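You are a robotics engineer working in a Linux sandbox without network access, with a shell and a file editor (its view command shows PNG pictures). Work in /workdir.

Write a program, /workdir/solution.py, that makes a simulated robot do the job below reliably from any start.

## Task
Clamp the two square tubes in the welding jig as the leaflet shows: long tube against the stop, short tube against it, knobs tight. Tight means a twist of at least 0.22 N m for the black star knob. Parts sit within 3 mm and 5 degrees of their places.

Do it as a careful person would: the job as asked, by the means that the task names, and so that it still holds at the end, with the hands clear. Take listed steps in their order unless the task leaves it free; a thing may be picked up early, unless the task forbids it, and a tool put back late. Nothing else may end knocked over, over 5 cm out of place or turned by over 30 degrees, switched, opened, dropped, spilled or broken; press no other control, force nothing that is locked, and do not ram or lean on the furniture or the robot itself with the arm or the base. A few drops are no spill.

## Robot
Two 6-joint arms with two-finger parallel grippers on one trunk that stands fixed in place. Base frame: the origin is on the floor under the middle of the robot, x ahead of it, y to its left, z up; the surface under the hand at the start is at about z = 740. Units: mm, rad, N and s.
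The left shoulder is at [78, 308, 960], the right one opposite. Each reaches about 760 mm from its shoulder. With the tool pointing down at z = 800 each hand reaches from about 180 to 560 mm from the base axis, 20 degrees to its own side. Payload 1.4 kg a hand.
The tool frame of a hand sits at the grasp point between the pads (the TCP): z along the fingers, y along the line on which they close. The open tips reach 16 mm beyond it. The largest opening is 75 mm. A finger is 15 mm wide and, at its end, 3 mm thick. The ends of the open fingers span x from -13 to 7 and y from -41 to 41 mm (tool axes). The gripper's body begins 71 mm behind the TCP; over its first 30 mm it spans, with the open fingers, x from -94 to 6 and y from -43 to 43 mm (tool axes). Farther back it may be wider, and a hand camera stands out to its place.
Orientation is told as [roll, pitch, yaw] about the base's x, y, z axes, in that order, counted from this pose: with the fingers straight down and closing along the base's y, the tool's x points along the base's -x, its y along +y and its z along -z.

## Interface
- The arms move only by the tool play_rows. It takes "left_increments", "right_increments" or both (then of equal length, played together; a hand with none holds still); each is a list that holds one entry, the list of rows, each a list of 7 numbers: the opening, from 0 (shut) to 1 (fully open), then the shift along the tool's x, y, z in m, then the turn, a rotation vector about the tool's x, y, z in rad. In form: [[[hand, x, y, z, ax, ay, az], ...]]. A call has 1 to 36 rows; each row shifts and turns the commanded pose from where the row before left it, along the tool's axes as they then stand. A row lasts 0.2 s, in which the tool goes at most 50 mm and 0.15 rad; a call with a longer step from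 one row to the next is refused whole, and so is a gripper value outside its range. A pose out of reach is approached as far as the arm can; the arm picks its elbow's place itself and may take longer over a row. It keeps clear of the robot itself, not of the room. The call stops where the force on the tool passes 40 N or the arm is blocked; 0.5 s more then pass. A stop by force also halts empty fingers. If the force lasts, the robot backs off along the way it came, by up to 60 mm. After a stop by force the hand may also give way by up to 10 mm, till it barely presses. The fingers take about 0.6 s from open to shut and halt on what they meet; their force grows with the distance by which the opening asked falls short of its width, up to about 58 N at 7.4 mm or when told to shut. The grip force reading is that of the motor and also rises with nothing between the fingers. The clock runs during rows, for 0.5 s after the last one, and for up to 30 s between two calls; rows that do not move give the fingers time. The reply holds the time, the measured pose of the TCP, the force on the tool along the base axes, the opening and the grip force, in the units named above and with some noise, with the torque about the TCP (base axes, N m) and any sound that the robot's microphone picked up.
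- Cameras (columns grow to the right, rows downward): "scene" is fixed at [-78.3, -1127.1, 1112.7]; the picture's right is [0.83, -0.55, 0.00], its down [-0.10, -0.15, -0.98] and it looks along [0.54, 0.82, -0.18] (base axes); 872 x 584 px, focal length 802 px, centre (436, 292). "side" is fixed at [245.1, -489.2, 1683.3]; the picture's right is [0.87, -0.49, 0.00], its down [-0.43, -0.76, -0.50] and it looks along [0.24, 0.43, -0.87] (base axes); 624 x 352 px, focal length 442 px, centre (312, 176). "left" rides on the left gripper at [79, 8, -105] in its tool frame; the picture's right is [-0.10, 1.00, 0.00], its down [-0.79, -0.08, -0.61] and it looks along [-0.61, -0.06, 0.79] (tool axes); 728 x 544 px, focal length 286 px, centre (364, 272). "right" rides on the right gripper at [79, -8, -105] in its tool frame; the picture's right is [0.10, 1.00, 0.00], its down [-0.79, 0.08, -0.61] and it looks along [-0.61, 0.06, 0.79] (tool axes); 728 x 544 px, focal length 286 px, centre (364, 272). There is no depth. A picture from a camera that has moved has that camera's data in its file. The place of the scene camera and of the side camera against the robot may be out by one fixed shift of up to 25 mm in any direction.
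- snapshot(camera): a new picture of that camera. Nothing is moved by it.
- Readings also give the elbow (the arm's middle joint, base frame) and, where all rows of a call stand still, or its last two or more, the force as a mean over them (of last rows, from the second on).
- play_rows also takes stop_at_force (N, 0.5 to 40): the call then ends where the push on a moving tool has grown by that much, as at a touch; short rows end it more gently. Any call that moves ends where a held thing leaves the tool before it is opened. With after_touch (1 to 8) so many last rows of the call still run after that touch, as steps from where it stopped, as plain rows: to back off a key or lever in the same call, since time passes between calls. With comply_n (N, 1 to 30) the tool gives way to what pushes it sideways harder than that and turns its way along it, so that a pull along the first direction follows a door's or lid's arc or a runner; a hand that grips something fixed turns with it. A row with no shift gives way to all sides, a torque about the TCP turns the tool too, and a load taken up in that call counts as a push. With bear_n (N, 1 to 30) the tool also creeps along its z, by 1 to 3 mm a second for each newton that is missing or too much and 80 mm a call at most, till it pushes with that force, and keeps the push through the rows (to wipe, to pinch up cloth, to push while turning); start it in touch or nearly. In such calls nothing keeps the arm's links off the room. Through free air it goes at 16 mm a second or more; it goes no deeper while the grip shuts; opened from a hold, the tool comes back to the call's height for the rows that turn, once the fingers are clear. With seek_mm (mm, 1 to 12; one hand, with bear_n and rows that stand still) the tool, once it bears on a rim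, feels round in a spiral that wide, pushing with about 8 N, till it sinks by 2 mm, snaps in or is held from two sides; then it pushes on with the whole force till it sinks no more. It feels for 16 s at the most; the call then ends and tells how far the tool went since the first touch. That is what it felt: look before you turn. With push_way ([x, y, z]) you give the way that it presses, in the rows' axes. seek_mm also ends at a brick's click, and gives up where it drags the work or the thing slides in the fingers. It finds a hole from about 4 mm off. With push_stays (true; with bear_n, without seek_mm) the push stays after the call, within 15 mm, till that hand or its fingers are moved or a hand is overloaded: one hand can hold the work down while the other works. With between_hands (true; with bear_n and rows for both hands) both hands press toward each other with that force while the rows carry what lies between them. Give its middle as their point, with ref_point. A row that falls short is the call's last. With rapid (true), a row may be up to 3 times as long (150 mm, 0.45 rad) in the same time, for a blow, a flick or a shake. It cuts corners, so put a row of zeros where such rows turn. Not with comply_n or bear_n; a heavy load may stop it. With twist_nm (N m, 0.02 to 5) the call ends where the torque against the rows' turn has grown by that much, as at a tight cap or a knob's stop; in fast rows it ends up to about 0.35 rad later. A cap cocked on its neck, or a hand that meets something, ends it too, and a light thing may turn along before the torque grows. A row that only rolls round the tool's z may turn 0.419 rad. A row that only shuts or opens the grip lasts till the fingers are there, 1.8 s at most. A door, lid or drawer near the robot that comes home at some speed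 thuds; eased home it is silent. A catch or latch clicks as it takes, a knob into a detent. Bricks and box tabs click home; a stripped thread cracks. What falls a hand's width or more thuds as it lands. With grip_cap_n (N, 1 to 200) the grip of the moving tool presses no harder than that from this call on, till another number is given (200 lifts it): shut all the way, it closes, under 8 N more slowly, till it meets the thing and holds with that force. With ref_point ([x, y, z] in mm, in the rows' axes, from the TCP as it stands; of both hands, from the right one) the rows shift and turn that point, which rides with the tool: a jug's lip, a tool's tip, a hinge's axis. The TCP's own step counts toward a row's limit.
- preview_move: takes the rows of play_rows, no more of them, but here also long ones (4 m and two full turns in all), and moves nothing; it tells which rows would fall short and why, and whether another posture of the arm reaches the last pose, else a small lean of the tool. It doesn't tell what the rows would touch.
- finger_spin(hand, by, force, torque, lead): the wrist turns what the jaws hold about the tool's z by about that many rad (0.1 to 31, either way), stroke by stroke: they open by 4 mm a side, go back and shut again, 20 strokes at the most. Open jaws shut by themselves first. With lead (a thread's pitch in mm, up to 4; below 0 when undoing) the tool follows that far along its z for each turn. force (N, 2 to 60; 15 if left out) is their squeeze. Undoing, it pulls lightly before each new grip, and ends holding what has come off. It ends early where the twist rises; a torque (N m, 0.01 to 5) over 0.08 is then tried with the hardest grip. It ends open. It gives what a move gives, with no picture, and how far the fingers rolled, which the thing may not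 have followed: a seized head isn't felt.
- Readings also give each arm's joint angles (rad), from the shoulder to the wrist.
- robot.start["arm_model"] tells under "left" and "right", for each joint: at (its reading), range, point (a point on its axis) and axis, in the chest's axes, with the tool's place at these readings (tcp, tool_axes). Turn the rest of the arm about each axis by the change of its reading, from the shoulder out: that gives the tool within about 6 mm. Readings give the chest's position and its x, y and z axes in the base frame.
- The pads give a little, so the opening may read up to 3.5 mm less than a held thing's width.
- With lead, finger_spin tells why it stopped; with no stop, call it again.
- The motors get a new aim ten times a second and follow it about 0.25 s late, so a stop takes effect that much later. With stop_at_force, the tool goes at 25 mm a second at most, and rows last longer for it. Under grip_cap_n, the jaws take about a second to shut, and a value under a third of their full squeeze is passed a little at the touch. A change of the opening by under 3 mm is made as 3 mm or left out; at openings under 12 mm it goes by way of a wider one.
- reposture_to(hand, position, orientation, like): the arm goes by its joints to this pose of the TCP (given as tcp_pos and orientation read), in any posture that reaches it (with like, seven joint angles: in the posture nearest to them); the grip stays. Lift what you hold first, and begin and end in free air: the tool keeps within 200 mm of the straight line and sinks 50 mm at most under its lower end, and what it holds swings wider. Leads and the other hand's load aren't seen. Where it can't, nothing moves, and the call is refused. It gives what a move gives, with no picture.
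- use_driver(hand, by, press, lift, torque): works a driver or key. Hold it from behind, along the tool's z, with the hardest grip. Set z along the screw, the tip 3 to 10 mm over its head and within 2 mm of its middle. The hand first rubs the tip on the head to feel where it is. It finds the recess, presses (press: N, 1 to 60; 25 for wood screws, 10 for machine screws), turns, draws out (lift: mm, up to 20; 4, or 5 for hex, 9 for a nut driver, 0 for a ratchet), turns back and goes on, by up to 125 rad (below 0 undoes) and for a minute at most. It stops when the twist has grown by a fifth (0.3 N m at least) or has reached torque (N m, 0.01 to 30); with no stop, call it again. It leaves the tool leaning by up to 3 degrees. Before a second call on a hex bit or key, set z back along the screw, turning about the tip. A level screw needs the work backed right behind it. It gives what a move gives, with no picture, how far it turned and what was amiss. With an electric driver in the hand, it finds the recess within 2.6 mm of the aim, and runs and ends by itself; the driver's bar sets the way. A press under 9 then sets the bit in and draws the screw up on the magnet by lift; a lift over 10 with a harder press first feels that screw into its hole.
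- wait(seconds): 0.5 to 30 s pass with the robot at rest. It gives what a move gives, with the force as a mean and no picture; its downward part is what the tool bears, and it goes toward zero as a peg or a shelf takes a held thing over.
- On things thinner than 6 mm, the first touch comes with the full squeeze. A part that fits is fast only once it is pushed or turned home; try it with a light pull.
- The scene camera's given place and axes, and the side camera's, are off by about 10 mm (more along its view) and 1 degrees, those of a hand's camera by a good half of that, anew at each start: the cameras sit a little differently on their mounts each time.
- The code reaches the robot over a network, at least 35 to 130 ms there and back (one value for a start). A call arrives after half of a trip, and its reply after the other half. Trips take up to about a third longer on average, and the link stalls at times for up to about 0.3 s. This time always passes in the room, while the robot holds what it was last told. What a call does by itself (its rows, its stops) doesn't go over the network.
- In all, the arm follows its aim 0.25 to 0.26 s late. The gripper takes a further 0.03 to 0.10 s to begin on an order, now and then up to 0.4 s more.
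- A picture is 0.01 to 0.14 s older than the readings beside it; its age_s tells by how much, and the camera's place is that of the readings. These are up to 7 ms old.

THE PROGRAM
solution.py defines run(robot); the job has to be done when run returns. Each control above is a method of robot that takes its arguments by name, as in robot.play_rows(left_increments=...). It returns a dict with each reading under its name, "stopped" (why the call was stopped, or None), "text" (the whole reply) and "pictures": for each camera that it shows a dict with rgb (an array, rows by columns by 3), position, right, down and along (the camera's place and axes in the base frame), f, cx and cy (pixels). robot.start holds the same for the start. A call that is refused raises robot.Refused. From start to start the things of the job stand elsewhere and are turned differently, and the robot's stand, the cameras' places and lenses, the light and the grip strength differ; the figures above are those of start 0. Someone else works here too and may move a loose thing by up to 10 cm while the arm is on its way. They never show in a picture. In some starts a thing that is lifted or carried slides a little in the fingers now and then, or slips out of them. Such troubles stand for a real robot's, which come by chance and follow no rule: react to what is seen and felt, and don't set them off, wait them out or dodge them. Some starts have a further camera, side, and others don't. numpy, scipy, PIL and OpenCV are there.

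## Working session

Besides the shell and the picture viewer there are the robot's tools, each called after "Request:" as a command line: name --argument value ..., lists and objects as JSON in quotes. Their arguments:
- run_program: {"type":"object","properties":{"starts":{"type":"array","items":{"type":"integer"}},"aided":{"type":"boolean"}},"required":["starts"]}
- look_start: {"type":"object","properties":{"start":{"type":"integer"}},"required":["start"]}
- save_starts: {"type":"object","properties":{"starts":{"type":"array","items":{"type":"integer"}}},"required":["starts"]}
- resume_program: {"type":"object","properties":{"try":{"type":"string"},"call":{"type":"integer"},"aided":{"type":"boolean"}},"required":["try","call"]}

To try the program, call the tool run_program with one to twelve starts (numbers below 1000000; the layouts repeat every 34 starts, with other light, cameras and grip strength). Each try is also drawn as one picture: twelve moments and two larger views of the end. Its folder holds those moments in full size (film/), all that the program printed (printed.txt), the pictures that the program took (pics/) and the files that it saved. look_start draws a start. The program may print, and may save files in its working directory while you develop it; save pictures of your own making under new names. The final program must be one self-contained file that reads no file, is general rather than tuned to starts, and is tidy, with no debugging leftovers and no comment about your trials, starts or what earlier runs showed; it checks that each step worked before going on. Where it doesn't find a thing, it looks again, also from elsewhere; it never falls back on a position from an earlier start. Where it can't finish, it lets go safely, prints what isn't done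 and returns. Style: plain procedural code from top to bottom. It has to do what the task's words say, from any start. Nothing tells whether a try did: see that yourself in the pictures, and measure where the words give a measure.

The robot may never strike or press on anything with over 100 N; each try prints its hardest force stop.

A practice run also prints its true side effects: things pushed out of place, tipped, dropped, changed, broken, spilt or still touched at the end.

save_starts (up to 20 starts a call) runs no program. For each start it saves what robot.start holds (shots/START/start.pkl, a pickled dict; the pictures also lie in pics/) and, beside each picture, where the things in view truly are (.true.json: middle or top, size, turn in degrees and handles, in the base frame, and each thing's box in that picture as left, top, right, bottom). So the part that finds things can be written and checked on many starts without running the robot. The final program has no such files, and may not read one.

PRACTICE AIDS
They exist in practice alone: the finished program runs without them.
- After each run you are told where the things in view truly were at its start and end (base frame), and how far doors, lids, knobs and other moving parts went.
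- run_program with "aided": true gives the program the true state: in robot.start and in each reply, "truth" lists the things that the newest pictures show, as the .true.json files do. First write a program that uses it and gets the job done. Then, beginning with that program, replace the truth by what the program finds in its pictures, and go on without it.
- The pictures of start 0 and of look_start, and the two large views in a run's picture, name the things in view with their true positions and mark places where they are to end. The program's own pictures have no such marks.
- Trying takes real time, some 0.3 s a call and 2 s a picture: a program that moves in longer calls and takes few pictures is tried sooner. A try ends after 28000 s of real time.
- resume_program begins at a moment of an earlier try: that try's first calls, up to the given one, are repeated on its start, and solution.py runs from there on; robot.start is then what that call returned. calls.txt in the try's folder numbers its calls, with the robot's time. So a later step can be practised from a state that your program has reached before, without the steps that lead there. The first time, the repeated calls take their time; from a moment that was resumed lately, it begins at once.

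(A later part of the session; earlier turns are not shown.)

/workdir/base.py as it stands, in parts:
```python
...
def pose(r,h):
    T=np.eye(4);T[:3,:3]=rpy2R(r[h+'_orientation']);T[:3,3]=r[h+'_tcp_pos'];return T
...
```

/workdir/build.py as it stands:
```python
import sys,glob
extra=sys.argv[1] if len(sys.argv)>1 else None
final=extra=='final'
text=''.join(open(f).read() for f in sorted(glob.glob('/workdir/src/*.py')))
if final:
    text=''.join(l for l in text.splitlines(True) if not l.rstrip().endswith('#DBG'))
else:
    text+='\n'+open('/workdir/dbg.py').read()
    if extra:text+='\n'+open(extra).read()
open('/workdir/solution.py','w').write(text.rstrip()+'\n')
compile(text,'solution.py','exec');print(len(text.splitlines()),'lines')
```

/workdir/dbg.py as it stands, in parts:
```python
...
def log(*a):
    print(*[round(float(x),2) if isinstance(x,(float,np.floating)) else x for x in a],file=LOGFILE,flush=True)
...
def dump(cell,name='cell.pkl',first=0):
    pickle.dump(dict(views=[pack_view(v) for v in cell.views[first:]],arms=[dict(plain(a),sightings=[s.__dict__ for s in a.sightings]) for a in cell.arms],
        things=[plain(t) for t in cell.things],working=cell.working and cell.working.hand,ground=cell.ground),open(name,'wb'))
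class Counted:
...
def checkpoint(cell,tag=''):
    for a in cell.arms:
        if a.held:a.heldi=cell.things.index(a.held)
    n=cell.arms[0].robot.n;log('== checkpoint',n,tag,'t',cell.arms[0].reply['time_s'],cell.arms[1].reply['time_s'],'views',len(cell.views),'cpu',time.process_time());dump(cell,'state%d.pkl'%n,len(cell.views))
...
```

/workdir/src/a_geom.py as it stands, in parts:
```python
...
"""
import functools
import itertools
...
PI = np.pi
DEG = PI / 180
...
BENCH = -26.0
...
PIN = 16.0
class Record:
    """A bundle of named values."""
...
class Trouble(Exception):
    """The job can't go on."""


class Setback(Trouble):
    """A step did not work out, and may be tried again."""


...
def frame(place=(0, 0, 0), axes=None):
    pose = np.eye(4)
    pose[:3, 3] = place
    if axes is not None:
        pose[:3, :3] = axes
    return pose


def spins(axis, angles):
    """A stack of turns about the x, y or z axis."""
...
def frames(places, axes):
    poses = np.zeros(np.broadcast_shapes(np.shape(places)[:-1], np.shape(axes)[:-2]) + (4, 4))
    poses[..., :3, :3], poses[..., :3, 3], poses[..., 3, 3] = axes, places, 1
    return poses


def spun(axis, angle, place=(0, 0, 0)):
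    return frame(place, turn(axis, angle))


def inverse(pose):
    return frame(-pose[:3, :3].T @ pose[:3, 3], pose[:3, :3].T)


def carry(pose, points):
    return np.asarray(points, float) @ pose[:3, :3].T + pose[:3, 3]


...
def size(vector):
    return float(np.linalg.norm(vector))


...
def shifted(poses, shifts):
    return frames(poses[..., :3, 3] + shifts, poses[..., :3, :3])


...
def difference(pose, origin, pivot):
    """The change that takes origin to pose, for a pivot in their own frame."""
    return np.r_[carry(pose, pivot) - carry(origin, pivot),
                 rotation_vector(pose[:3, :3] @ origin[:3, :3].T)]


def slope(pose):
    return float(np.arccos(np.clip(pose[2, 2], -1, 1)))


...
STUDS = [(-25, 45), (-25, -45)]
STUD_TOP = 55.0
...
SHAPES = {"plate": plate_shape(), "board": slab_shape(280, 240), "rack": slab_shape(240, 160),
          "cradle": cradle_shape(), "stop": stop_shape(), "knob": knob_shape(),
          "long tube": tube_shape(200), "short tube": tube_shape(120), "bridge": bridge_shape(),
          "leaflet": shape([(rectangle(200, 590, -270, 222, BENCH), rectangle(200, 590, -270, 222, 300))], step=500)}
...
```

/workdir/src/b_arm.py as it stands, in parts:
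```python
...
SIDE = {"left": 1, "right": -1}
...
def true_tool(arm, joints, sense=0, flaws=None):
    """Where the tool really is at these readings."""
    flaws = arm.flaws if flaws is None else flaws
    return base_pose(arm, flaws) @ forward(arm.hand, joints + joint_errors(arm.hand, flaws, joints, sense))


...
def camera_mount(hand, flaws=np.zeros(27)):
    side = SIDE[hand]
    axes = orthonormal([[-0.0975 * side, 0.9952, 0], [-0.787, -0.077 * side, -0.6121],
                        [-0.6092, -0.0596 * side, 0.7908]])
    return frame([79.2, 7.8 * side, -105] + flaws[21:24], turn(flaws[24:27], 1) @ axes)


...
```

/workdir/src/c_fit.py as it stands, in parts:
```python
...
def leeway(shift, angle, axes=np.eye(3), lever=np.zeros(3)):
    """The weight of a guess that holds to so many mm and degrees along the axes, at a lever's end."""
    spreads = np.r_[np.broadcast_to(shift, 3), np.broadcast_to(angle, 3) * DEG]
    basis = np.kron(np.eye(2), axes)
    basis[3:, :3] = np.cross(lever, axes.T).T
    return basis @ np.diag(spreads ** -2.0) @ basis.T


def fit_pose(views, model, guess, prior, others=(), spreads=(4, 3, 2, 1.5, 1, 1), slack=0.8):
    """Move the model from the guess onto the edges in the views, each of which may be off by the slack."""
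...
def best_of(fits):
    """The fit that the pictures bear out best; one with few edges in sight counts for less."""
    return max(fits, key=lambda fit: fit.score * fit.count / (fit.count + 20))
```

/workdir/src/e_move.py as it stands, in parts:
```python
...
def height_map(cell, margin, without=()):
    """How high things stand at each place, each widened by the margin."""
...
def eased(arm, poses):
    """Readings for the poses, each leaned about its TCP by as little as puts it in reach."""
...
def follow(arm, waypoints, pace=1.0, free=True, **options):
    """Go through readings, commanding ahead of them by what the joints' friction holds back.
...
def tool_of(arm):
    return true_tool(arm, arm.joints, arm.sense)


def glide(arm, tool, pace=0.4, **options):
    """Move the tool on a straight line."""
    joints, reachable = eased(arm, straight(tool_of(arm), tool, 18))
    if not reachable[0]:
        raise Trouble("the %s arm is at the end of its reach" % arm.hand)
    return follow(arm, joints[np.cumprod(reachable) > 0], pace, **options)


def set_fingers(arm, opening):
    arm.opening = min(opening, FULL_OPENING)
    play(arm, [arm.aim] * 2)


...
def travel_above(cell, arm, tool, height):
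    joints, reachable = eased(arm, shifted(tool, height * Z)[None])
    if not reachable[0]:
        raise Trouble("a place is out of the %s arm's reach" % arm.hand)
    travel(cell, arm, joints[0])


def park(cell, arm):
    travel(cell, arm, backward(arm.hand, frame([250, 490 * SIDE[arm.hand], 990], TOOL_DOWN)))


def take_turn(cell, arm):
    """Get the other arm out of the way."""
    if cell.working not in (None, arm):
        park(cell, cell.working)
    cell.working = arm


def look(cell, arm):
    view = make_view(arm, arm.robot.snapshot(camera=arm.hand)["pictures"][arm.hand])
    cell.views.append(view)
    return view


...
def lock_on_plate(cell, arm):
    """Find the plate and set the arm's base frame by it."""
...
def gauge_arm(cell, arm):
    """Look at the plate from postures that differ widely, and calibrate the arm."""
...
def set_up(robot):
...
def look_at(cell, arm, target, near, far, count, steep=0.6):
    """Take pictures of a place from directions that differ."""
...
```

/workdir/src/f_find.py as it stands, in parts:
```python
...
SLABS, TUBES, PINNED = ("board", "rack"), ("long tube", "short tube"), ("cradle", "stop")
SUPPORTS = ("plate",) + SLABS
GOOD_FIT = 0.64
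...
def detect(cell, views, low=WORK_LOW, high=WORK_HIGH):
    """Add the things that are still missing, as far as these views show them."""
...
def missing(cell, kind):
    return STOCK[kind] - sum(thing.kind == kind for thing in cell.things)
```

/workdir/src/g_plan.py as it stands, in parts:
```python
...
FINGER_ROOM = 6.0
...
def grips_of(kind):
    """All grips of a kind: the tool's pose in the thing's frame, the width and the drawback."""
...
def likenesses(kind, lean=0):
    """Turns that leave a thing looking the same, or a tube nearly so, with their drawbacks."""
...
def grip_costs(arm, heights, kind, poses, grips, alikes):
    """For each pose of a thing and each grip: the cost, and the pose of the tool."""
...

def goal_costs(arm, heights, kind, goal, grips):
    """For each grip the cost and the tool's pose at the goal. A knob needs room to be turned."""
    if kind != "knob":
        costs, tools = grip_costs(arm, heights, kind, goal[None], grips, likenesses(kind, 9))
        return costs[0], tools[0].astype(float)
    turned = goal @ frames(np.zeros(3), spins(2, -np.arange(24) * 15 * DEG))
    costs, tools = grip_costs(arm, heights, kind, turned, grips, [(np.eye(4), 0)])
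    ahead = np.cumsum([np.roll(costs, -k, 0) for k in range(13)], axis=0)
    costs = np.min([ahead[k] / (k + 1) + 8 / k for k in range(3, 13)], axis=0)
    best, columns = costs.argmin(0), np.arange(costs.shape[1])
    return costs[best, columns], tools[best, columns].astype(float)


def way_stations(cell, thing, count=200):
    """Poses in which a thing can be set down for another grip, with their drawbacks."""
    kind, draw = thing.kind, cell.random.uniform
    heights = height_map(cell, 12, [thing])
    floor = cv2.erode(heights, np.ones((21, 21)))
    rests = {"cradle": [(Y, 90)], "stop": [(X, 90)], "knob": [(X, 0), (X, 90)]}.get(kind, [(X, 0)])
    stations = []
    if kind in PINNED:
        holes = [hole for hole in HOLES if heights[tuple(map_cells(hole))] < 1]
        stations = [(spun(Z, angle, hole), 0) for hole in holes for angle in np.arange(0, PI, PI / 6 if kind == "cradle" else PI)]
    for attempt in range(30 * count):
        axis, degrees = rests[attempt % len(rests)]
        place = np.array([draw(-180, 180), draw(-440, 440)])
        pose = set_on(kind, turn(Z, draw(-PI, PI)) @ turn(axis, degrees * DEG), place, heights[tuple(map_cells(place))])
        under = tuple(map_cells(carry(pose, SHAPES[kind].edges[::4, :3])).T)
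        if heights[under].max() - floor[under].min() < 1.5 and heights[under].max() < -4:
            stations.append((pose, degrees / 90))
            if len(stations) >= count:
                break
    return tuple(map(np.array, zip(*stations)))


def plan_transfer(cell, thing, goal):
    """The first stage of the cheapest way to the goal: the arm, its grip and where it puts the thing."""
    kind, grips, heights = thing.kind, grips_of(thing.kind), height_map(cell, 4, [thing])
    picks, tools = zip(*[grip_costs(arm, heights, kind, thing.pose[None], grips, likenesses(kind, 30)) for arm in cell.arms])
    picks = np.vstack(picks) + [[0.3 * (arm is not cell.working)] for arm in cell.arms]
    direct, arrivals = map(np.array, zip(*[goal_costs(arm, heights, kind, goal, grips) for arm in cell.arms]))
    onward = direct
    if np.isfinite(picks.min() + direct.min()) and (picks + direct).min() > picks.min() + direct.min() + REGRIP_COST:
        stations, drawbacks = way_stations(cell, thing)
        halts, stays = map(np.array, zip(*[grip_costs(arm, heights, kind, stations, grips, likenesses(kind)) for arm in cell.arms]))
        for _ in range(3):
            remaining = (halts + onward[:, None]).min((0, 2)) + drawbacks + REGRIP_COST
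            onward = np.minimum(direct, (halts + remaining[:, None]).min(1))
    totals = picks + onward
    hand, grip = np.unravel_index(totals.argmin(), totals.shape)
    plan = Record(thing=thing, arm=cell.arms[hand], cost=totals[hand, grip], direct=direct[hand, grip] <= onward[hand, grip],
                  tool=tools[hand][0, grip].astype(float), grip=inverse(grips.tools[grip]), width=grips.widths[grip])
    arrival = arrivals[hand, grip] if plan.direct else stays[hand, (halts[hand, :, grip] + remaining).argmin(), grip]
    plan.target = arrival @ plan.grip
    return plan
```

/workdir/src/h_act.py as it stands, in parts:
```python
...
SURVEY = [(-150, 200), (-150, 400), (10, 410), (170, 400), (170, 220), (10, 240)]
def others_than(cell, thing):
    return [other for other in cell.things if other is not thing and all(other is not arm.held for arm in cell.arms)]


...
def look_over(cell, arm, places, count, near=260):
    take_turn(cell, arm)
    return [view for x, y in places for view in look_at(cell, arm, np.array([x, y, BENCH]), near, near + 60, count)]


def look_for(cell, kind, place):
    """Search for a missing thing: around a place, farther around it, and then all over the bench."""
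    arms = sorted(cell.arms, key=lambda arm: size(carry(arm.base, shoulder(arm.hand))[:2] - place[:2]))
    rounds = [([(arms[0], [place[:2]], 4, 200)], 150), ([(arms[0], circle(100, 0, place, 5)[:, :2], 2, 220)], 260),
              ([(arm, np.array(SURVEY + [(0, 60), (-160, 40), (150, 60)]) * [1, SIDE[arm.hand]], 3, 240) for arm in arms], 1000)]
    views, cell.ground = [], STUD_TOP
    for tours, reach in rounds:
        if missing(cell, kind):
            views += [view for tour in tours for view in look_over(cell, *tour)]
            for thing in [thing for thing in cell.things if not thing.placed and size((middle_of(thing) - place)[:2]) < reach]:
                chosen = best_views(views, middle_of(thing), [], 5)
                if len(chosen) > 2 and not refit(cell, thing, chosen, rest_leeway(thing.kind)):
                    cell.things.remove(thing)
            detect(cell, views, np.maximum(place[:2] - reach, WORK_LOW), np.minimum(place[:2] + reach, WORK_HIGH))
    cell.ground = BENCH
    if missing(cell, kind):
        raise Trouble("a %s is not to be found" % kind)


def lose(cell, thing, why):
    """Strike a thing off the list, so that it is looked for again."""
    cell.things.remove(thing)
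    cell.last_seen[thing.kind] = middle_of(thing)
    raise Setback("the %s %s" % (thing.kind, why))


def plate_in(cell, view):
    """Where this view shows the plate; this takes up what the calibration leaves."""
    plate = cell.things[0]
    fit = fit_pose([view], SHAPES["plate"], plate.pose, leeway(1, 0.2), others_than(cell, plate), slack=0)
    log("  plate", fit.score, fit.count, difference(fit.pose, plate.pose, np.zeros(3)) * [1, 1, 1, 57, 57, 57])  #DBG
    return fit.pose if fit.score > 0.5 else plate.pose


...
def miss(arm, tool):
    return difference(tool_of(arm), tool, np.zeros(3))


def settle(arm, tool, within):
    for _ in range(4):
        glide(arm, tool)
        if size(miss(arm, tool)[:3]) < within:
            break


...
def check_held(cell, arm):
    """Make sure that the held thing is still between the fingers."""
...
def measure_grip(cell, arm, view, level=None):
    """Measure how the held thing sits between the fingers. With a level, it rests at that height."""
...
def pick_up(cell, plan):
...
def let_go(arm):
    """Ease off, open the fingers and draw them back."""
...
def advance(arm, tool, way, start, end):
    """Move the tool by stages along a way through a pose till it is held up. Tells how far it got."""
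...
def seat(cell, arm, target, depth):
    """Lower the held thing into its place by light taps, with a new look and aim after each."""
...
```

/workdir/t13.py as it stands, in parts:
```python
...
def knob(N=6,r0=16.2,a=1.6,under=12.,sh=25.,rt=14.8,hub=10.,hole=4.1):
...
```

```bash
cd /workdir && cat runs/018*/log.txt | cut -c1-350
```

```text
  plate 0.87 136 [ 0.86  0.23 -0.44 -0.03 -0.02  0.01]
turn 0 [-0.18 -0.12  2.09 -0.14  0.02  0.37] w 33.8 F [ 1.1 -0.5  0. ] T [0.07, 0.2, 0.03] q6 -1.46 None []
  back [ 0.14 -0.93  2.42 -0.33 -0.34 -0.14] w 47.9 F [-0.2 -0.2 -0.2] T [0.03, -0.01, 0.02] q6 1.41 None []
  shut [-1.25 -0.84  2.29 -0.32 -0.06 -0.2 ] w 33.8 F [ 0.   0.6 -0.3] T [0.0, 0.03, -0.06] q6 1.41 None []
turn 1 [0.14 0.87 2.52 0.29 0.09 0.59] w 33.8 F [0.6 0.6 0.4] T [-0.03, -0.05, 0.06] q6 -1.46 None []
  back [ 1.16 -1.31  1.28 -0.2  -0.02 -0.43] w 47.9 F [ 0.7 -0.7 -0.3] T [0.02, 0.0, -0.03] q6 1.41 None []
  shut [-1.02 -0.82  1.35 -0.08  0.41 -0.11] w 33.8 F [ 1.7 -0.8 -1.2] T [0.16, 0.37, -0.01] q6 1.41 None []
turn 2 [-0.28  0.77  2.08 -0.03 -0.02  0.6 ] w 33.8 F [ 0.5 -0.5  2.1] T [0.0, 0.08, 0.02] q6 -1.46 None []
  back [-0.65 -0.41  0.54  0.13 -0.4  -0.1 ] w 47.9 F [-0.2 -0.5 -0.1] T [0.02, 0.02, 0.03] q6 1.41 None []
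  shut [-1.23 -0.52  0.56 -0.   -0.24  0.02] w 33.8 F [-0.5  0.9 -0.7] T [0.0, -0.06, -0.02] q6 1.41 None []
turn 3 [-0.35  0.07  1.   -0.13  0.08  0.26] w 33.8 F [ 1.1 -0.5  2.2] T [0.0, 0.03, 0.0] q6 -1.47 None []
  back [-1.52 -0.41 -0.49  0.1  -0.04 -0.22] w 47.9 F [-0.4 -0.4  0.4] T [0.01, -0.02, -0.02] q6 1.41 None []
  shut [-1.32 -0.32 -0.79  0.05 -0.02  0.01] w 33.8 F [ 0.  -0.4 -0.2] T [0.02, -0.1, 0.01] q6 1.41 None []
turn 4 [-0.25  0.48 -0.28  0.    0.16  0.37] w 33.8 F [0.9 0.2 0.3] T [0.06, 0.03, 0.03] q6 -1.46 None []
  back [-0.23 -0.44 -0.82 -0.2  -0.08 -0.04] w 47.9 F [ 0.5  0.1 -0.1] T [0.02, 0.0, -0.01] q6 1.41 None []
  shut [-1.1  -0.25 -0.68 -0.16  0.09  0.07] w 33.8 F [ 0.7 -0.3  0.2] T [0.01, 0.0, 0.03] q6 1.41 None []
turn 5 [-0.32  0.11 -0.18  0.15  0.01  0.48] w 33.8 F [-0.5 -1.1 -0.7] T [0.03, -0.23, -0.04] q6 -1.46 None []
  back [ 0.27 -0.04 -0.39  0.09  0.14  0.  ] w 47.9 F [1.  0.7 0.3] T [0.01, 0.01, -0.01] q6 1.41 None []
  shut [-1.01 -0.04 -0.49  0.01  0.04  0.07] w 33.8 F [ 0.9 -0.8 -0.1] T [0.02, -0.06, -0.02] q6 1.41 None []
turn 6 [-0.44 -0.49 -0.09 -0.22  0.09  0.89] w 33.8 F [-0.8  0.9  1.4] T [-0.11, -0.12, 0.01] q6 -1.45 None []
  back [-0.9  -0.9  -1.09  0.12  0.02 -0.11] w 47.9 F [-0.1  0.1  0.1] T [0.01, 0.02, -0.02] q6 1.41 None []
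  shut [-1.11 -0.12 -1.18  0.11  0.02 -0.22] w 33.8 F [-0.6 -0.7 -0.6] T [-0.02, -0.2, -0.03] q6 1.41 None []
turn 7 [-0.53 -0.1  -0.72 -0.17 -0.03 -0.03] w 33.8 F [ 1.1  0.7 -0.4] T [0.02, 0.18, 0.0] q6 -1.47 None []
  back [-1.81 -0.33 -0.1  -0.1  -0.11 -0.32] w 47.9 F [ 1.8  0.4 -0.4] T [-0.02, 0.02, -0.02] q6 1.41 None []
  shut [-1.51 -1.29 -0.02 -0.09 -0.11 -0.1 ] w 33.8 F [ 0.1 -0.9  0.9] T [0.0, 0.05, 0.0] q6 1.41 None []
turn 8 [-0.13  0.3  -0.08  0.01  0.16  0.49] w 33.8 F [-1.6  0.1  1.6] T [-0.15, -0.3, -0.04] q6 -1.46 None []
  back [-1.8  -0.41 -0.24  0.11  0.25 -0.11] w 47.9 F [-0.1 -0.2 -0.3] T [0.03, 0.03, -0.03] q6 1.41 None []
  shut [-1.51 -0.23 -0.3   0.05 -0.03  0.07] w 33.8 F [ 2.4 -0.2  0.2] T [0.12, 0.4, -0.05] q6 1.41 None []
turn 9 [-0.44  0.19  0.08 -0.16 -0.04  0.2 ] w 33.7 F [1.7 0.3 1.7] T [0.06, 0.34, -0.01] q6 -1.47 None []
  back [-1.91 -0.99 -0.32  0.02 -0.14 -0.1 ] w 47.7 F [ 0.1 -0.5 -0.6] T [0.03, 0.05, -0.02] q6 1.41 None []
  shut [-1.52 -1.39 -0.33 -0.12 -0.22 -0.32] w 33.7 F [ 1.   0.5 -1.4] T [-0.07, -0.02, -0.05] q6 1.41 None []
turn 10 [-0.14  0.68 -0.02 -0.06 -0.05  0.08] w 33.7 F [ 0.3 -1.   0.5] T [-0.01, 0.33, -0.04] q6 -1.47 None []
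  back [-1.3  -0.13 -0.67  0.05  0.03 -0.33] w 47.5 F [1.4 0.1 0.4] T [0.02, 0.03, -0.02] q6 1.41 None []
  shut [-1.09  0.06 -0.68 -0.07  0.01 -0.1 ] w 33.5 F [ 1.7  0.3 -0.1] T [0.07, 0.31, -0.06] q6 1.41 None []
turn 11 [-0.43  0.1   0.11 -0.11  0.12  0.6 ] w 33.3 F [0.2 0.6 0.6] T [-0.01, -0.03, -0.05] q6 -1.46 None []
  back [-1.08 -0.52 -1.63  0.13  0.31 -0.06] w 48.2 F [ 0.  -0.7  0.2] T [0.02, 0.02, -0.01] q6 1.41 None []
  shut [-1.08 -0.32 -1.24  0.13  0.31  0.06] w 33.3 F [ 1.8 -2.   0.5] T [0.2, 0.33, -0.02] q6 1.41 None []
  stopped: stopped in row 9 (left hand): the torque grew by the amount asked; the commanded pose is now the measured one []
turn 12 [ -2.79  -3.67   0.19   0.12   0.89 141.93] w 33.1 F [3.7 1.4 0.5] T [-0.02, 0.14, 0.0] q6 0.79 stopped in row 9 (left hand): the torque grew by the amount asked; the commanded pose is now the measured one ['stopped in row 9 (left hand): the torque grew by the amount asked; the commanded pose is now the measured one']
== checkpoint 374  t 731.5 0 views 1 cpu 1.51
angle 37.33
more [-1.51 -0.48  0.04 -0.12  0.43  2.05] w 33.1 F [-2.2  0.7  0.9] T [-0.22, -0.25, 0.25] q6 0.78 None []
more [-1.31 -0.5   0.09 -0.19  0.51  2.87] w 33.1 F [-0.9 -1.3  1.2] T [0.13, 0.08, 0.24] q6 0.75 None []
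more [-1.33 -0.6   0.12 -0.21  0.48  3.57] w 33.1 F [-0.5 -1.2  0.9] T [0.14, 0.15, 0.33] q6 0.71 None []
more [-1.42 -0.59  0.18 -0.18  0.58  3.59] w 32.9 F [-1.3 -0.4  0.4] T [0.08, -0.07, 0.4] q6 0.66 None []
more [-1.32 -0.67  0.18 -0.12  0.3   4.18] w 32.9 F [0.2 0.1 1.2] T [0.15, 0.21, 0.46] q6 0.63 None []
more [-1.33 -0.6   0.25 -0.16  0.7   4.54] w 32.9 F [-0.9 -0.1  2.9] T [0.15, 0.18, 0.47] q6 0.58 None []
more [-1.2  -0.6   0.4  -0.07  0.73  5.07] w 32.9 F [ 1.3 -0.4  1.7] T [0.13, 0.18, 0.56] q6 0.55 None []
more [-1.33 -0.63  0.42 -0.2   0.67  5.72] w 32.9 F [0.3 0.2 1.1] T [0.22, 0.22, 0.64] q6 0.51 None []
```

```bash
cd /workdir && python3 - <<'E'
def sub(f,a,b,n=1):
    s=open(f).read();assert a in s,(f,a);open(f,'w').write(s.replace(a,b,n))
sub('src/a_geom.py','''    """The job can't go on."""


class Setback(Trouble):
    """A step did not work out, and may be tried again."""
''','''    """A step did not work out."""
''')
sub('src/h_act.py','raise Setback(','raise Trouble(')
s=open('src/g_plan.py').read()
i=s.index('def goal_costs');j=s.index('def way_stations')
s=s[:i]+'''def goal_costs(arm, heights, kind, goal, grips):
    """For each grip the cost and the tool's pose at the goal, where a knob may point any way."""
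    costs, tools = grip_costs(arm, heights, kind, goal[None], grips, likenesses("stop" if kind == "knob" else kind, 9))
    return costs[0], tools[0].astype(float)


'''+s[j:]
s=s.replace('def plan_transfer(cell, thing, goal):','def plan_transfer(cell, thing, goal, variety):')
s=s.replace('''for arm in cell.arms]
    direct, arrivals''','''for arm in cell.arms]
    picks += variety * cell.random.random(picks.shape)
    direct, arrivals''')
s+='''def plan_strokes(cell, knob, goal):
    """The arm, the grip and the range of angles for long and easy strokes that screw a knob down."""
    grips, heights = grips_of("knob"), height_map(cell, 4, [knob])
    turned = goal @ frames(np.zeros(3), spins(2, -np.arange(36) * 10 * DEG))
    plans = []
    for arm in cell.arms:
        costs = grip_costs(arm, heights, "knob", turned, grips, [(np.eye(4), 0)])[0]
        sums = np.cumsum([np.roll(costs, -steps, 0) for steps in range(19)], axis=0)
        for steps in (18, 12, 6, 4):
            totals = sums[steps] / (steps + 1) + 12 / steps + 0.3 * (arm is not cell.working)
            start, grip = np.unravel_index(totals.argmin(), totals.shape)
            plans.append(Record(cost=totals[start, grip], arm=arm, tool=grips.tools[grip],
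                                start=10.0 * start, end=10.0 * (start + steps)))
    return min(plans, key=lambda plan: plan.cost)


'''
open('src/g_plan.py','w').write(s)
E
cat >> src/h_act.py <<'E'


def carry_to(cell, arm, tool, height):
    try:
        travel_above(cell, arm, tool, height)
    finally:
        check_held(cell, arm)


def set_down(cell, arm, tool):
    """Put the held thing down on the level or into a hole, to be taken with another grip."""
    target = tool @ arm.grip
    depth = PIN * (arm.held.kind in PINNED and slope(target) < 0.2)
    carry_to(cell, arm, tool, depth + 25)
    if depth:
        seat(cell, arm, target, depth)
    else:
        measure_grip(cell, arm, look(cell, arm))
        advance(arm, target @ inverse(arm.grip), -Z, -3, 12)
    let_go(arm)


def free_hand(cell, arm):
    """Set down what the hand holds at a handy free place, or else right below it, and open the fingers."""
    if arm.held:
        grip = Record(tools=inverse(arm.grip)[None], widths=np.array([arm.held_width]), drawbacks=np.zeros(1))
        stations = way_stations(cell, arm.held)[0]
        costs, tools = grip_costs(arm, height_map(cell, 4, [arm.held]), arm.held.kind, stations, grip, likenesses(arm.held.kind))
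        if np.isfinite(costs.min()):
            with contextlib.suppress(Trouble):
                glide(arm, shifted(tool_of(arm), 30 * Z))
                set_down(cell, arm, tools[costs.argmin(), 0].astype(float))
    if arm.held:
        advance(arm, tool_of(arm), -Z, 5, tool_of(arm)[2, 3] - BENCH)
        let_go(arm)
    if arm.opening == 0:
        set_fingers(arm, arm.width + 2 * FINGER_ROOM)


# ---------------------------------------------------------------- screwing

THREAD_LENGTH, THREAD_PITCH = 7.3, 1.25
KNOB_WIDTH = 35.4
TIGHT = 0.48


def turn_knob(arm, poses, start, end):
    """One stroke; where the knob resists, on by small steps. Tells whether it has become tight."""
    angle = start
    while angle < end - 1:
        if follow(arm, eased(arm, poses(np.r_[np.arange(angle + 10, end, 10), end]))[0], 0.65, free=False, twist_nm=0.3):
            return False
        angle = max(angle + 1, angle - miss(arm, poses([angle])[0])[5] / DEG)
        twists = [0.0]
        while angle < end + 6 and (len(twists) < 5 or max(twists[-2:]) > 0.12):
            angle += 3
            follow(arm, eased(arm, poses([angle]))[0], free=False)
            twists.append(arm.reply[arm.hand + "_ft_torque"][2])
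            log("    twist", angle, twists[-1], miss(arm, poses([angle])[0]) * [1, 1, 1, 57, 57, 57], arm.reply["stopped"], [line for line in arm.reply["text"].split("\n") if "sound" in line or "crack" in line])  #DBG
            if np.mean(twists[-2:]) > TIGHT:
                return True
    return False


def screw_down(cell, knob, goal):
    """Turn a knob that sits on its stud, stroke by stroke, till it is tight."""
    plan = plan_strokes(cell, knob, goal)
    log("strokes", plan.arm.hand, plan.cost, plan.start, plan.end, "tilt", np.arcsin(plan.tool[2, :2]) / DEG, plan.tool[:3, 3])  #DBG
    if not np.isfinite(plan.cost):
        raise Trouble("no hand can turn the knob")
    arm, height = plan.arm, np.clip(knob.pose[2, 3] - goal[2, 3], 0, THREAD_LENGTH)

    def poses(angles, rise=0):
        return shifted(goal, (max(height, 0) + rise) * Z) @ frames(np.zeros(3), spins(2, -np.array(angles) * DEG)) @ plan.tool

    take_turn(cell, arm)
    arm.opening = KNOB_WIDTH + 2 * FINGER_ROOM
    travel_above(cell, arm, poses([plan.start])[0], 35)
    goal = plate_in(cell, look(cell, arm)) @ goal
    settle(arm, poses([plan.start])[0], 2)
    tight = False
    while not tight and height > -THREAD_LENGTH:
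        set_fingers(arm, 0)
        if not 26 < arm.width < KNOB_WIDTH + 2:
            break
        tight = turn_knob(arm, functools.partial(poses, rise=-2 * (height > 4)), plan.start, plan.end)
        log("  stroke", height, arm.width, miss(arm, poses([plan.end])[0]) * [1, 1, 1, 57, 57, 57], arm.force, arm.reply[arm.hand + "_ft_torque"])  #DBG
        height -= THREAD_PITCH * (plan.end - plan.start) / 360
        if not tight:
            set_fingers(arm, KNOB_WIDTH + 2 * FINGER_ROOM)
            follow(arm, eased(arm, poses(np.arange(plan.end, plan.start - 1, -10)))[0])
    arm.held, arm.held_width, arm.grip = knob, KNOB_WIDTH, inverse(plan.tool)
    let_go(arm)
    return tight
E
cat > src/i_job.py <<'E'


# ---------------------------------------------------------------- the job

TUBE_LEVEL = 20.5
TUBE_GAP = 7.0
STEPS = [("cradle", spun(Z, PI / 2, (50, 50, 0))), ("cradle", spun(Z, PI / 2, (50, -50, 0))),
         ("cradle", frame((0, 0, 0))), ("cradle", frame((-50, 0, 0))), ("stop", frame((50, 100, 0))),
         ("long tube", spun(Z, PI / 2, (50, -11.5, TUBE_LEVEL))), ("short tube", frame((-22.5, 0, TUBE_LEVEL))),
         ("bridge", frame((-25, 0, 0)))] + [("knob", frame((*stud, 41))) for stud in STUDS]
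# How far above its place a thing first meets the jig.
ENTRY = {"cradle": PIN, "stop": PIN, "long tube": 16, "short tube": 16, "bridge": STUD_TOP - 33, "knob": STUD_TOP - 41}


def get_ready(cell):
    """Calibrate both arms and find the parts."""
    for arm in cell.arms:
        park(cell, arm)
    for arm in cell.arms[::-1]:
        take_turn(cell, arm)
        arm.base = cell.arms[-1].base
        lock_on_plate(cell, arm)
        gauge_arm(cell, arm)
        look_over(cell, arm, np.array(SURVEY) * [1, SIDE[arm.hand]], 2)
    for view in cell.views:
        view.tool = true_tool(view.arm, view.joints, view.sense)
        view.camera = view.tool @ camera_mount(view.arm.hand, view.arm.flaws)
    detect(cell, cell.views)
    cell.ground = BENCH


def fit_in(cell, arm, tool, goal):
    """Put the held thing into its place in the jig. A tube is then slid along till it touches."""
    thing, target = arm.held, tool @ arm.grip
    carry_to(cell, arm, tool, max(ENTRY[thing.kind] + 12, 38 * (thing.kind in TUBES)))
    seat(cell, arm, target, ENTRY[thing.kind])
    if thing.kind in TUBES:
        advance(arm, tool_of(arm), goal[:3, 0], TUBE_GAP + 4, TUBE_GAP + 25)
    let_go(arm)


def in_place(cell, thing, goal):
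    """Whether the pictures show the thing at the goal. Where the first leaves doubt, more are taken."""
    model, arm = SHAPES[thing.kind], cell.working
    alike = min((goal @ likeness for likeness, _ in likenesses(thing.kind)), key=lambda pose: size(pose - thing.pose))
    prior = leeway((5, 0.7, 1) if thing.kind in TUBES else (0.5, 0.5, 4), (3, 3, 6), goal[:3, :3])
    guesses = [thing.pose] + [shifted(alike, rise * Z) for rise in (0, 6, 12)]
    counted = [1, 1, thing.kind not in ROUND]
    if thing.kind == "knob":
        guesses += [guess @ spun(Z, angle * DEG) for guess in guesses[1:3] for angle in (15, 30, 45)]
    views = [look(cell, arm)]
    for more in (0, 2, 2):
        views += look_at(cell, arm, carry(goal, model.middle), 150, 200, more) if more else []
        for view in views[-more:]:
            view.camera = inverse(plate_in(cell, view)) @ view.camera
        fit = best_of(fit_pose(views, model, guess, prior, others_than(cell, thing), slack=0.3) for guess in guesses)
        error = difference(fit.pose, alike, np.zeros(3))
        log("  in place", fit.score, fit.count, error * [1, 1, 1, 57, 57, 57])  #DBG
        if fit.score > 0.55 and size(error[:3]) < 2.2 and size(error[3:] * counted) < 4 * DEG:
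            return True
    if fit.score < 0.55:
        lose(cell, thing, "is not in its place")
    thing.pose = fit.pose
    return False


def bring(cell, kind, goal, variety):
    """Take a thing of this kind one stage toward its place. Returns it once it has arrived."""
    entry = shifted(goal, -TUBE_GAP * goal[:3, 0] * (kind in TUBES))
    plan = min((plan_transfer(cell, thing, entry, variety) for thing in cell.things if thing.kind == kind and not thing.placed),
               key=lambda plan: plan.cost)
    log(kind, plan.arm.hand, plan.cost, "direct" if plan.direct else "VIA", plan.width, "tilt", np.arcsin(plan.tool[2, :2]) / DEG, plan.thing.pose[:3, 3], slope(plan.thing.pose) / DEG)  #DBG
    if not np.isfinite(plan.cost):
        raise Trouble("no grip takes the %s to its place" % kind)
    pick_up(cell, plan)
    tool = plan.target @ inverse(plan.arm.grip)
    if plan.direct:
        fit_in(cell, plan.arm, tool, goal)
        return plan.thing
    set_down(cell, plan.arm, tool)
    return None


def on_stud(cell, goal):
    """The knob that already sits on the stud of this goal, if any."""
    return next((thing for thing in cell.things if thing.kind == "knob" and slope(thing.pose) < 0.2
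                 and size((thing.pose - goal)[:2, 3]) < 4 and (thing.pose - goal)[2, 3] < ENTRY["knob"] - 3), None)


def install(cell, kind, goal):
    """Bring a thing into its place and check it there, trying again where something goes wrong."""
    setbacks = 0
    for _ in range(12):
        if missing(cell, kind):
            look_for(cell, kind, cell.last_seen.get(kind, np.zeros(3)))
        try:
            thing = on_stud(cell, goal) if kind == "knob" else None
            thing = thing or bring(cell, kind, goal, 0.3 * setbacks)
            if thing:
                if kind == "knob" and not screw_down(cell, thing, goal) | (not in_place(cell, thing, goal)) & False:
                    raise Trouble("the knob does not get tight")
                if not in_place(cell, thing, goal):
                    raise Trouble("the %s does not sit right" % kind)
                thing.pose, thing.placed = goal, True
                return
        except Trouble as trouble:
            print("Trying again:", trouble)
            log("SETBACK", trouble)  #DBG
            setbacks += 1
            free_hand(cell, cell.working)
        checkpoint(cell, "stage")  #DBG
    raise Trouble("the %s does not get into its place" % kind)


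def run(robot):
    robot = Counted(robot)  #DBG
    cell, done = set_up(robot), 0
    try:
        get_ready(cell)
        checkpoint(cell, "ready")  #DBG
        for kind, goal in STEPS:
            install(cell, kind, goal)
            checkpoint(cell, kind)  #DBG
            done += 1
    except (Trouble, robot.Refused) as trouble:
        print("Stopped: %s. Not done: %s." % (trouble, ", ".join(kind for kind, _ in STEPS[done:])))
    dump(cell)  #DBG
    for arm in cell.arms:
        with contextlib.suppress(Trouble, robot.Refused):
            free_hand(cell, arm)
            park(cell, arm)
E
python3 - <<'E'
def sub(f,a,b,n=1):
    s=open(f).read();assert a in s,(f,a);open(f,'w').write(s.replace(a,b,n))
sub('/workdir/src/i_job.py','''                if kind == "knob" and not screw_down(cell, thing, goal) | (not in_place(cell, thing, goal)) & False:
                    raise Trouble("the knob does not get tight")
                if not in_place(cell, thing, goal):
                    raise Trouble("the %s does not sit right" % kind)
''','''                fast = kind != "knob" or screw_down(cell, thing, goal)
                if not (in_place(cell, thing, goal) and fast):
                    raise Trouble("the %s does not sit right" % kind)
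''')
sub('/workdir/src/a_geom.py','import functools','import contextlib\nimport functools')
sub('/workdir/src/f_find.py','SUPPORTS = ("plate",) + SLABS','SUPPORTS, ROUND = ("plate",) + SLABS, ("stop", "knob")')
E
cat > show.py <<'E'
import sys,glob,re
# compact digest of run logs
for a in sys.argv[1:]:
  for d in sorted(glob.glob('/workdir/runs/%s*'%a)):
    L=open(d+'/log.txt').read().split('\n');print('#',d.split('/')[-1]);i=next((k for k,l in enumerate(L) if 'checkpoint' in l and 'ready' in l),-1);out=''
    for l in L[i+1:]:
        if re.match(r'(cradle|stop|long tube|short tube|bridge|knob|strokes) ',l):out+='\n'+re.sub(r'\s+',' ',l)
        elif 'seated after' in l:out+=' |taps '+l.split()[2]
        elif l.startswith('  in place'):out+=' |ok? '+l.split()[2]
        elif l.startswith('  refit') and float(l.split('[')[0].split()[-2])<.66:out+=' |'+' '.join(l.split('[')[0].split())
        elif l.startswith('  in hand') and float(l.split()[3])<.55:out+=' |hand '+l.split()[3]
        elif 'SETBACK' in l:out+='\n  '+l
        elif 'stopped' in l and 'torque grew' not in l:out+='\n  '+l[:170]
        elif 'checkpoint' in l:out+=' @'+l.split()[2]
    print(out.lstrip('\n'))
E
python3 build.py
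```

```text
1771 lines
```

Request:
run_program --starts '[22,0,1,2]'

```text
start 22: the program ran to its end; ended at 1084 s after 489 calls; force stops 0; side effects: none; picture: runs/019_start22/film.png
truly, at the start (base frame, mm): fixture plate middle [440.0, 180.0, 781.0], turned -90.0 degrees; blue tube cradle middle [356.0, 586.0, 760.0], turned 26.0 degrees; blue tube cradle middle [580.0, 521.0, 760.0], turned -15.0 degrees; blue tube cradle middle [420.0, 480.0, 762.0], turned -90.0 degrees; blue tube cradle middle [420.0, 400.0, 762.0], turned -90.0 degrees; orange end stop middle [500.0, 440.0, 767.0], turned -90.0 degrees; long square tube middle [520.0, -115.0, 770.0], turned -90.0 degrees; short square tube middle [455.0, -115.0, 770.0], turned -90.0 degrees; red clamp bridge middle [390.0, -115.0, 778.0], turned -90.0 degrees; black star knob middle [226.0, -44.0, 754.0], turned 150.0 degrees; black star knob middle [300.0, -232.0, 772.0], turned -2.0 degrees; locator rack middle [420.0, 440.0, 749.0], turned -90.0 degrees; tube board middle [410.0, -115.0, 749.0], turned -90.0 degrees
truly, at the end (base frame, mm): fixture plate middle [440.0, 180.0, 781.0], turned -90.0 degrees; blue tube cradle middle [490.0, 230.0, 770.0], turned -90.0 degrees; blue tube cradle middle [390.0, 180.0, 770.0], turned 1.0 degrees; blue tube cradle middle [490.0, 130.0, 770.0], turned 90.0 degrees; blue tube cradle middle [440.0, 180.0, 770.0], turned 180.0 degrees; orange end stop middle [490.0, 281.0, 775.0], turned -104.0 degrees; long square tube middle [491.0, 169.0, 786.0], turned -90.0 degrees; short square tube middle [418.0, 179.0, 786.0], turned 0.0 degrees; red clamp bridge middle [414.0, 180.0, 786.0], turned -90.0 degrees; black star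 knob middle [415.0, 225.0, 821.0], turned -151.0 degrees; black star knob middle [415.0, 135.0, 821.0], turned -32.0 degrees; locator rack middle [420.0, 439.0, 749.0], turned -90.0 degrees
Trying again: the long tube is no longer where it was

start 0: the program ran to its end; ended at 1178 s after 663 calls; force stops 0; side effects: none; picture: runs/019_start0/film.png
truly, at the start (base frame, mm): fixture plate middle [540.0, -20.0, 781.0], turned -90.0 degrees; blue tube cradle middle [446.0, 432.0, 760.0], turned 145.0 degrees; blue tube cradle middle [440.0, 200.0, 762.0], turned -90.0 degrees; blue tube cradle middle [520.0, 280.0, 762.0], turned -90.0 degrees; blue tube cradle middle [520.0, 200.0, 762.0], turned -90.0 degrees; orange end stop middle [754.0, 242.0, 765.0], turned -154.0 degrees; long square tube middle [714.0, -324.0, 752.0], turned 103.0 degrees; short square tube middle [559.0, -319.0, 770.0], turned -93.0 degrees; red clamp bridge middle [505.0, -282.0, 778.0], turned 81.0 degrees; black star knob middle [385.0, -284.0, 772.0], turned -124.0 degrees; black star knob middle [521.0, -415.0, 772.0], turned 81.0 degrees; tube board middle [514.0, -316.0, 749.0], turned -93.0 degrees; locator rack middle [520.0, 240.0, 749.0], turned -90.0 degrees
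truly, at the end (base frame, mm): fixture plate middle [540.0, -20.0, 781.0], turned -90.0 degrees; blue tube cradle middle [490.0, -20.0, 770.0], turned -180.0 degrees; blue tube cradle middle [540.0, -20.0, 770.0], turned 0.0 degrees; blue tube cradle middle [590.0, 30.0, 770.0], turned -90.0 degrees; blue tube cradle middle [590.0, -70.0, 770.0], turned -88.0 degrees; orange end stop middle [754.0, 242.0, 765.0], turned -154.0 degrees; long square tube middle [714.0, -324.0, 752.0], turned 103.0 degrees; short square tube middle [559.0, -319.0, 770.0], turned -93.0 degrees; red clamp bridge middle [505.0, -282.0, 778.0], turned 81.0 degrees; black star knob middle [385.0, -284.0, 772.0], turned -124.0 degrees; black star knob middle [521.0, -415.0, 772.0], turned 81.0 degrees; tube board middle [514.0, -316.0, 749.0], turned -93.0 degrees; locator rack middle [519.0, 240.0, 749.0], turned -90.0 degrees
Trying again: the cradle is no longer where it was
Trying again: the cradle is not in its place
Trying again: the cradle doesn't go into its place
Trying again: the cradle is no longer where it was
Trying again: the cradle doesn't go into its place
Trying again: the cradle is no longer where it was
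Trying again: no free way for the left arm
Trying again: no free way for the left arm
Trying again: no free way for the left arm
Trying again: no free way for the left arm
Trying again: no free way for the left arm
Trying again: no free way for the left arm
Trying again: no free way for the left arm
Trying again: no free way for the left arm
Trying again: no free way for the left arm
Trying again: no free way for the left arm
Trying again: no free way for the left arm
Trying again: no free way for the left arm
Stopped: the stop does not get into its place. Not done: stop, long tube, short tube, bridge, knob, knob.

start 1: the program ran to its end; ended at 374 s after 201 calls; force stops 0; side effects: none; picture: runs/019_start1/film.png
truly, at the start (base frame, mm): fixture plate middle [490.0, 30.0, 781.0], turned -90.0 degrees; blue tube cradle middle [651.0, 358.0, 760.0], turned 101.0 degrees; blue tube cradle middle [367.0, 463.0, 760.0], turned -162.0 degrees; blue tube cradle middle [470.0, 330.0, 762.0], turned -90.0 degrees; blue tube cradle middle [470.0, 250.0, 762.0], turned -90.0 degrees; orange end stop middle [550.0, 290.0, 767.0], turned -90.0 degrees; long square tube middle [571.0, -286.0, 770.0], turned -97.0 degrees; short square tube middle [506.0, -278.0, 770.0], turned -97.0 degrees; red clamp bridge middle [442.0, -270.0, 778.0], turned -97.0 degrees; black star knob middle [313.0, -187.0, 754.0], turned 76.0 degrees; black star knob middle [357.0, -377.0, 772.0], turned 56.0 degrees; tube board middle [462.0, -273.0, 749.0], turned -97.0 degrees; locator rack middle [470.0, 290.0, 749.0], turned -90.0 degrees
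truly, at the end (base frame, mm): fixture plate middle [490.0, 30.0, 781.0], turned -90.0 degrees; blue tube cradle middle [605.0, 231.0, 757.0], turned -6.0 degrees; blue tube cradle middle [540.0, 80.0, 770.0], turned 90.0 degrees; blue tube cradle middle [490.0, 30.0, 770.0], turned -180.0 degrees; blue tube cradle middle [540.0, -20.0, 770.0], turned -90.0 degrees; orange end stop middle [550.0, 290.0, 767.0], turned -90.0 degrees; long square tube middle [571.0, -286.0, 770.0], turned -97.0 degrees; short square tube middle [506.0, -278.0, 770.0], turned -97.0 degrees; red clamp bridge middle [442.0, -270.0, 778.0], turned -97.0 degrees; black star knob middle [313.0, -187.0, 754.0], turned 76.0 degrees; black star knob middle [357.0, -377.0, 772.0], turned 56.0 degrees; locator rack middle [470.0, 290.0, 749.0], turned -90.0 degrees; tube board middle [462.0, -273.0, 749.0], turned -97.0 degrees
Trying again: the cradle slipped out of the fingers
Trying again: no grip takes the cradle to its place
Trying again: no grip takes the cradle to its place
Trying again: no grip takes the cradle to its place
Trying again: no grip takes the cradle to its place
Trying again: no grip takes the cradle to its place
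Trying again: no grip takes the cradle to its place
Trying again: no grip takes the cradle to its place
Trying again: no grip takes the cradle to its place
Trying again: no grip takes the cradle to its place
Trying again: no grip takes the cradle to its place
Trying again: no grip takes the cradle to its place
Trying again: no grip takes the cradle to its place
Stopped: the cradle does not get into its place. Not done: cradle, stop, long tube, short tube, bridge, knob, knob.

start 2: the program ran to its end; ended at 1386 s after 631 calls; force stops 0; side effects: none; picture: runs/019_start2/film.png
truly, at the start (base frame, mm): fixture plate middle [540.0, 180.0, 781.0], turned -90.0 degrees; blue tube cradle middle [331.0, 266.0, 760.0], turned 180.0 degrees; blue tube cradle middle [350.0, 478.0, 760.0], turned -56.0 degrees; blue tube cradle middle [520.0, 480.0, 762.0], turned -90.0 degrees; blue tube cradle middle [520.0, 400.0, 762.0], turned -90.0 degrees; orange end stop middle [600.0, 440.0, 767.0], turned -90.0 degrees; long square tube middle [620.0, -115.0, 770.0], turned -90.0 degrees; short square tube middle [555.0, -115.0, 770.0], turned -90.0 degrees; red clamp bridge middle [496.0, -73.0, 778.0], turned 83.0 degrees; black star knob middle [335.0, -52.0, 754.0], turned 43.0 degrees; black star knob middle [397.0, -194.0, 772.0], turned -80.0 degrees; locator rack middle [520.0, 440.0, 749.0], turned -90.0 degrees; tube board middle [510.0, -115.0, 749.0], turned -90.0 degrees
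truly, at the end (base frame, mm): fixture plate middle [540.0, 180.0, 781.0], turned -90.0 degrees; blue tube cradle middle [490.0, 180.0, 770.0], turned 179.0 degrees; blue tube cradle middle [590.0, 230.0, 770.0], turned -90.0 degrees; blue tube cradle middle [540.0, 181.0, 770.0], turned -180.0 degrees; blue tube cradle middle [590.0, 130.0, 770.0], turned -90.0 degrees; orange end stop middle [590.0, 281.0, 775.0], turned -105.0 degrees; long square tube middle [590.0, 169.0, 786.0], turned -90.0 degrees; short square tube middle [517.0, 181.0, 786.0], turned -180.0 degrees; red clamp bridge middle [515.0, 179.0, 786.0], turned 90.0 degrees; black star knob middle [515.0, 225.0, 821.0], turned 89.0 degrees; black star knob middle [515.0, 135.0, 821.0], turned -46.0 degrees; locator rack middle [520.0, 439.0, 749.0], turned -90.0 degrees
Trying again: the cradle doesn't go into its place
```

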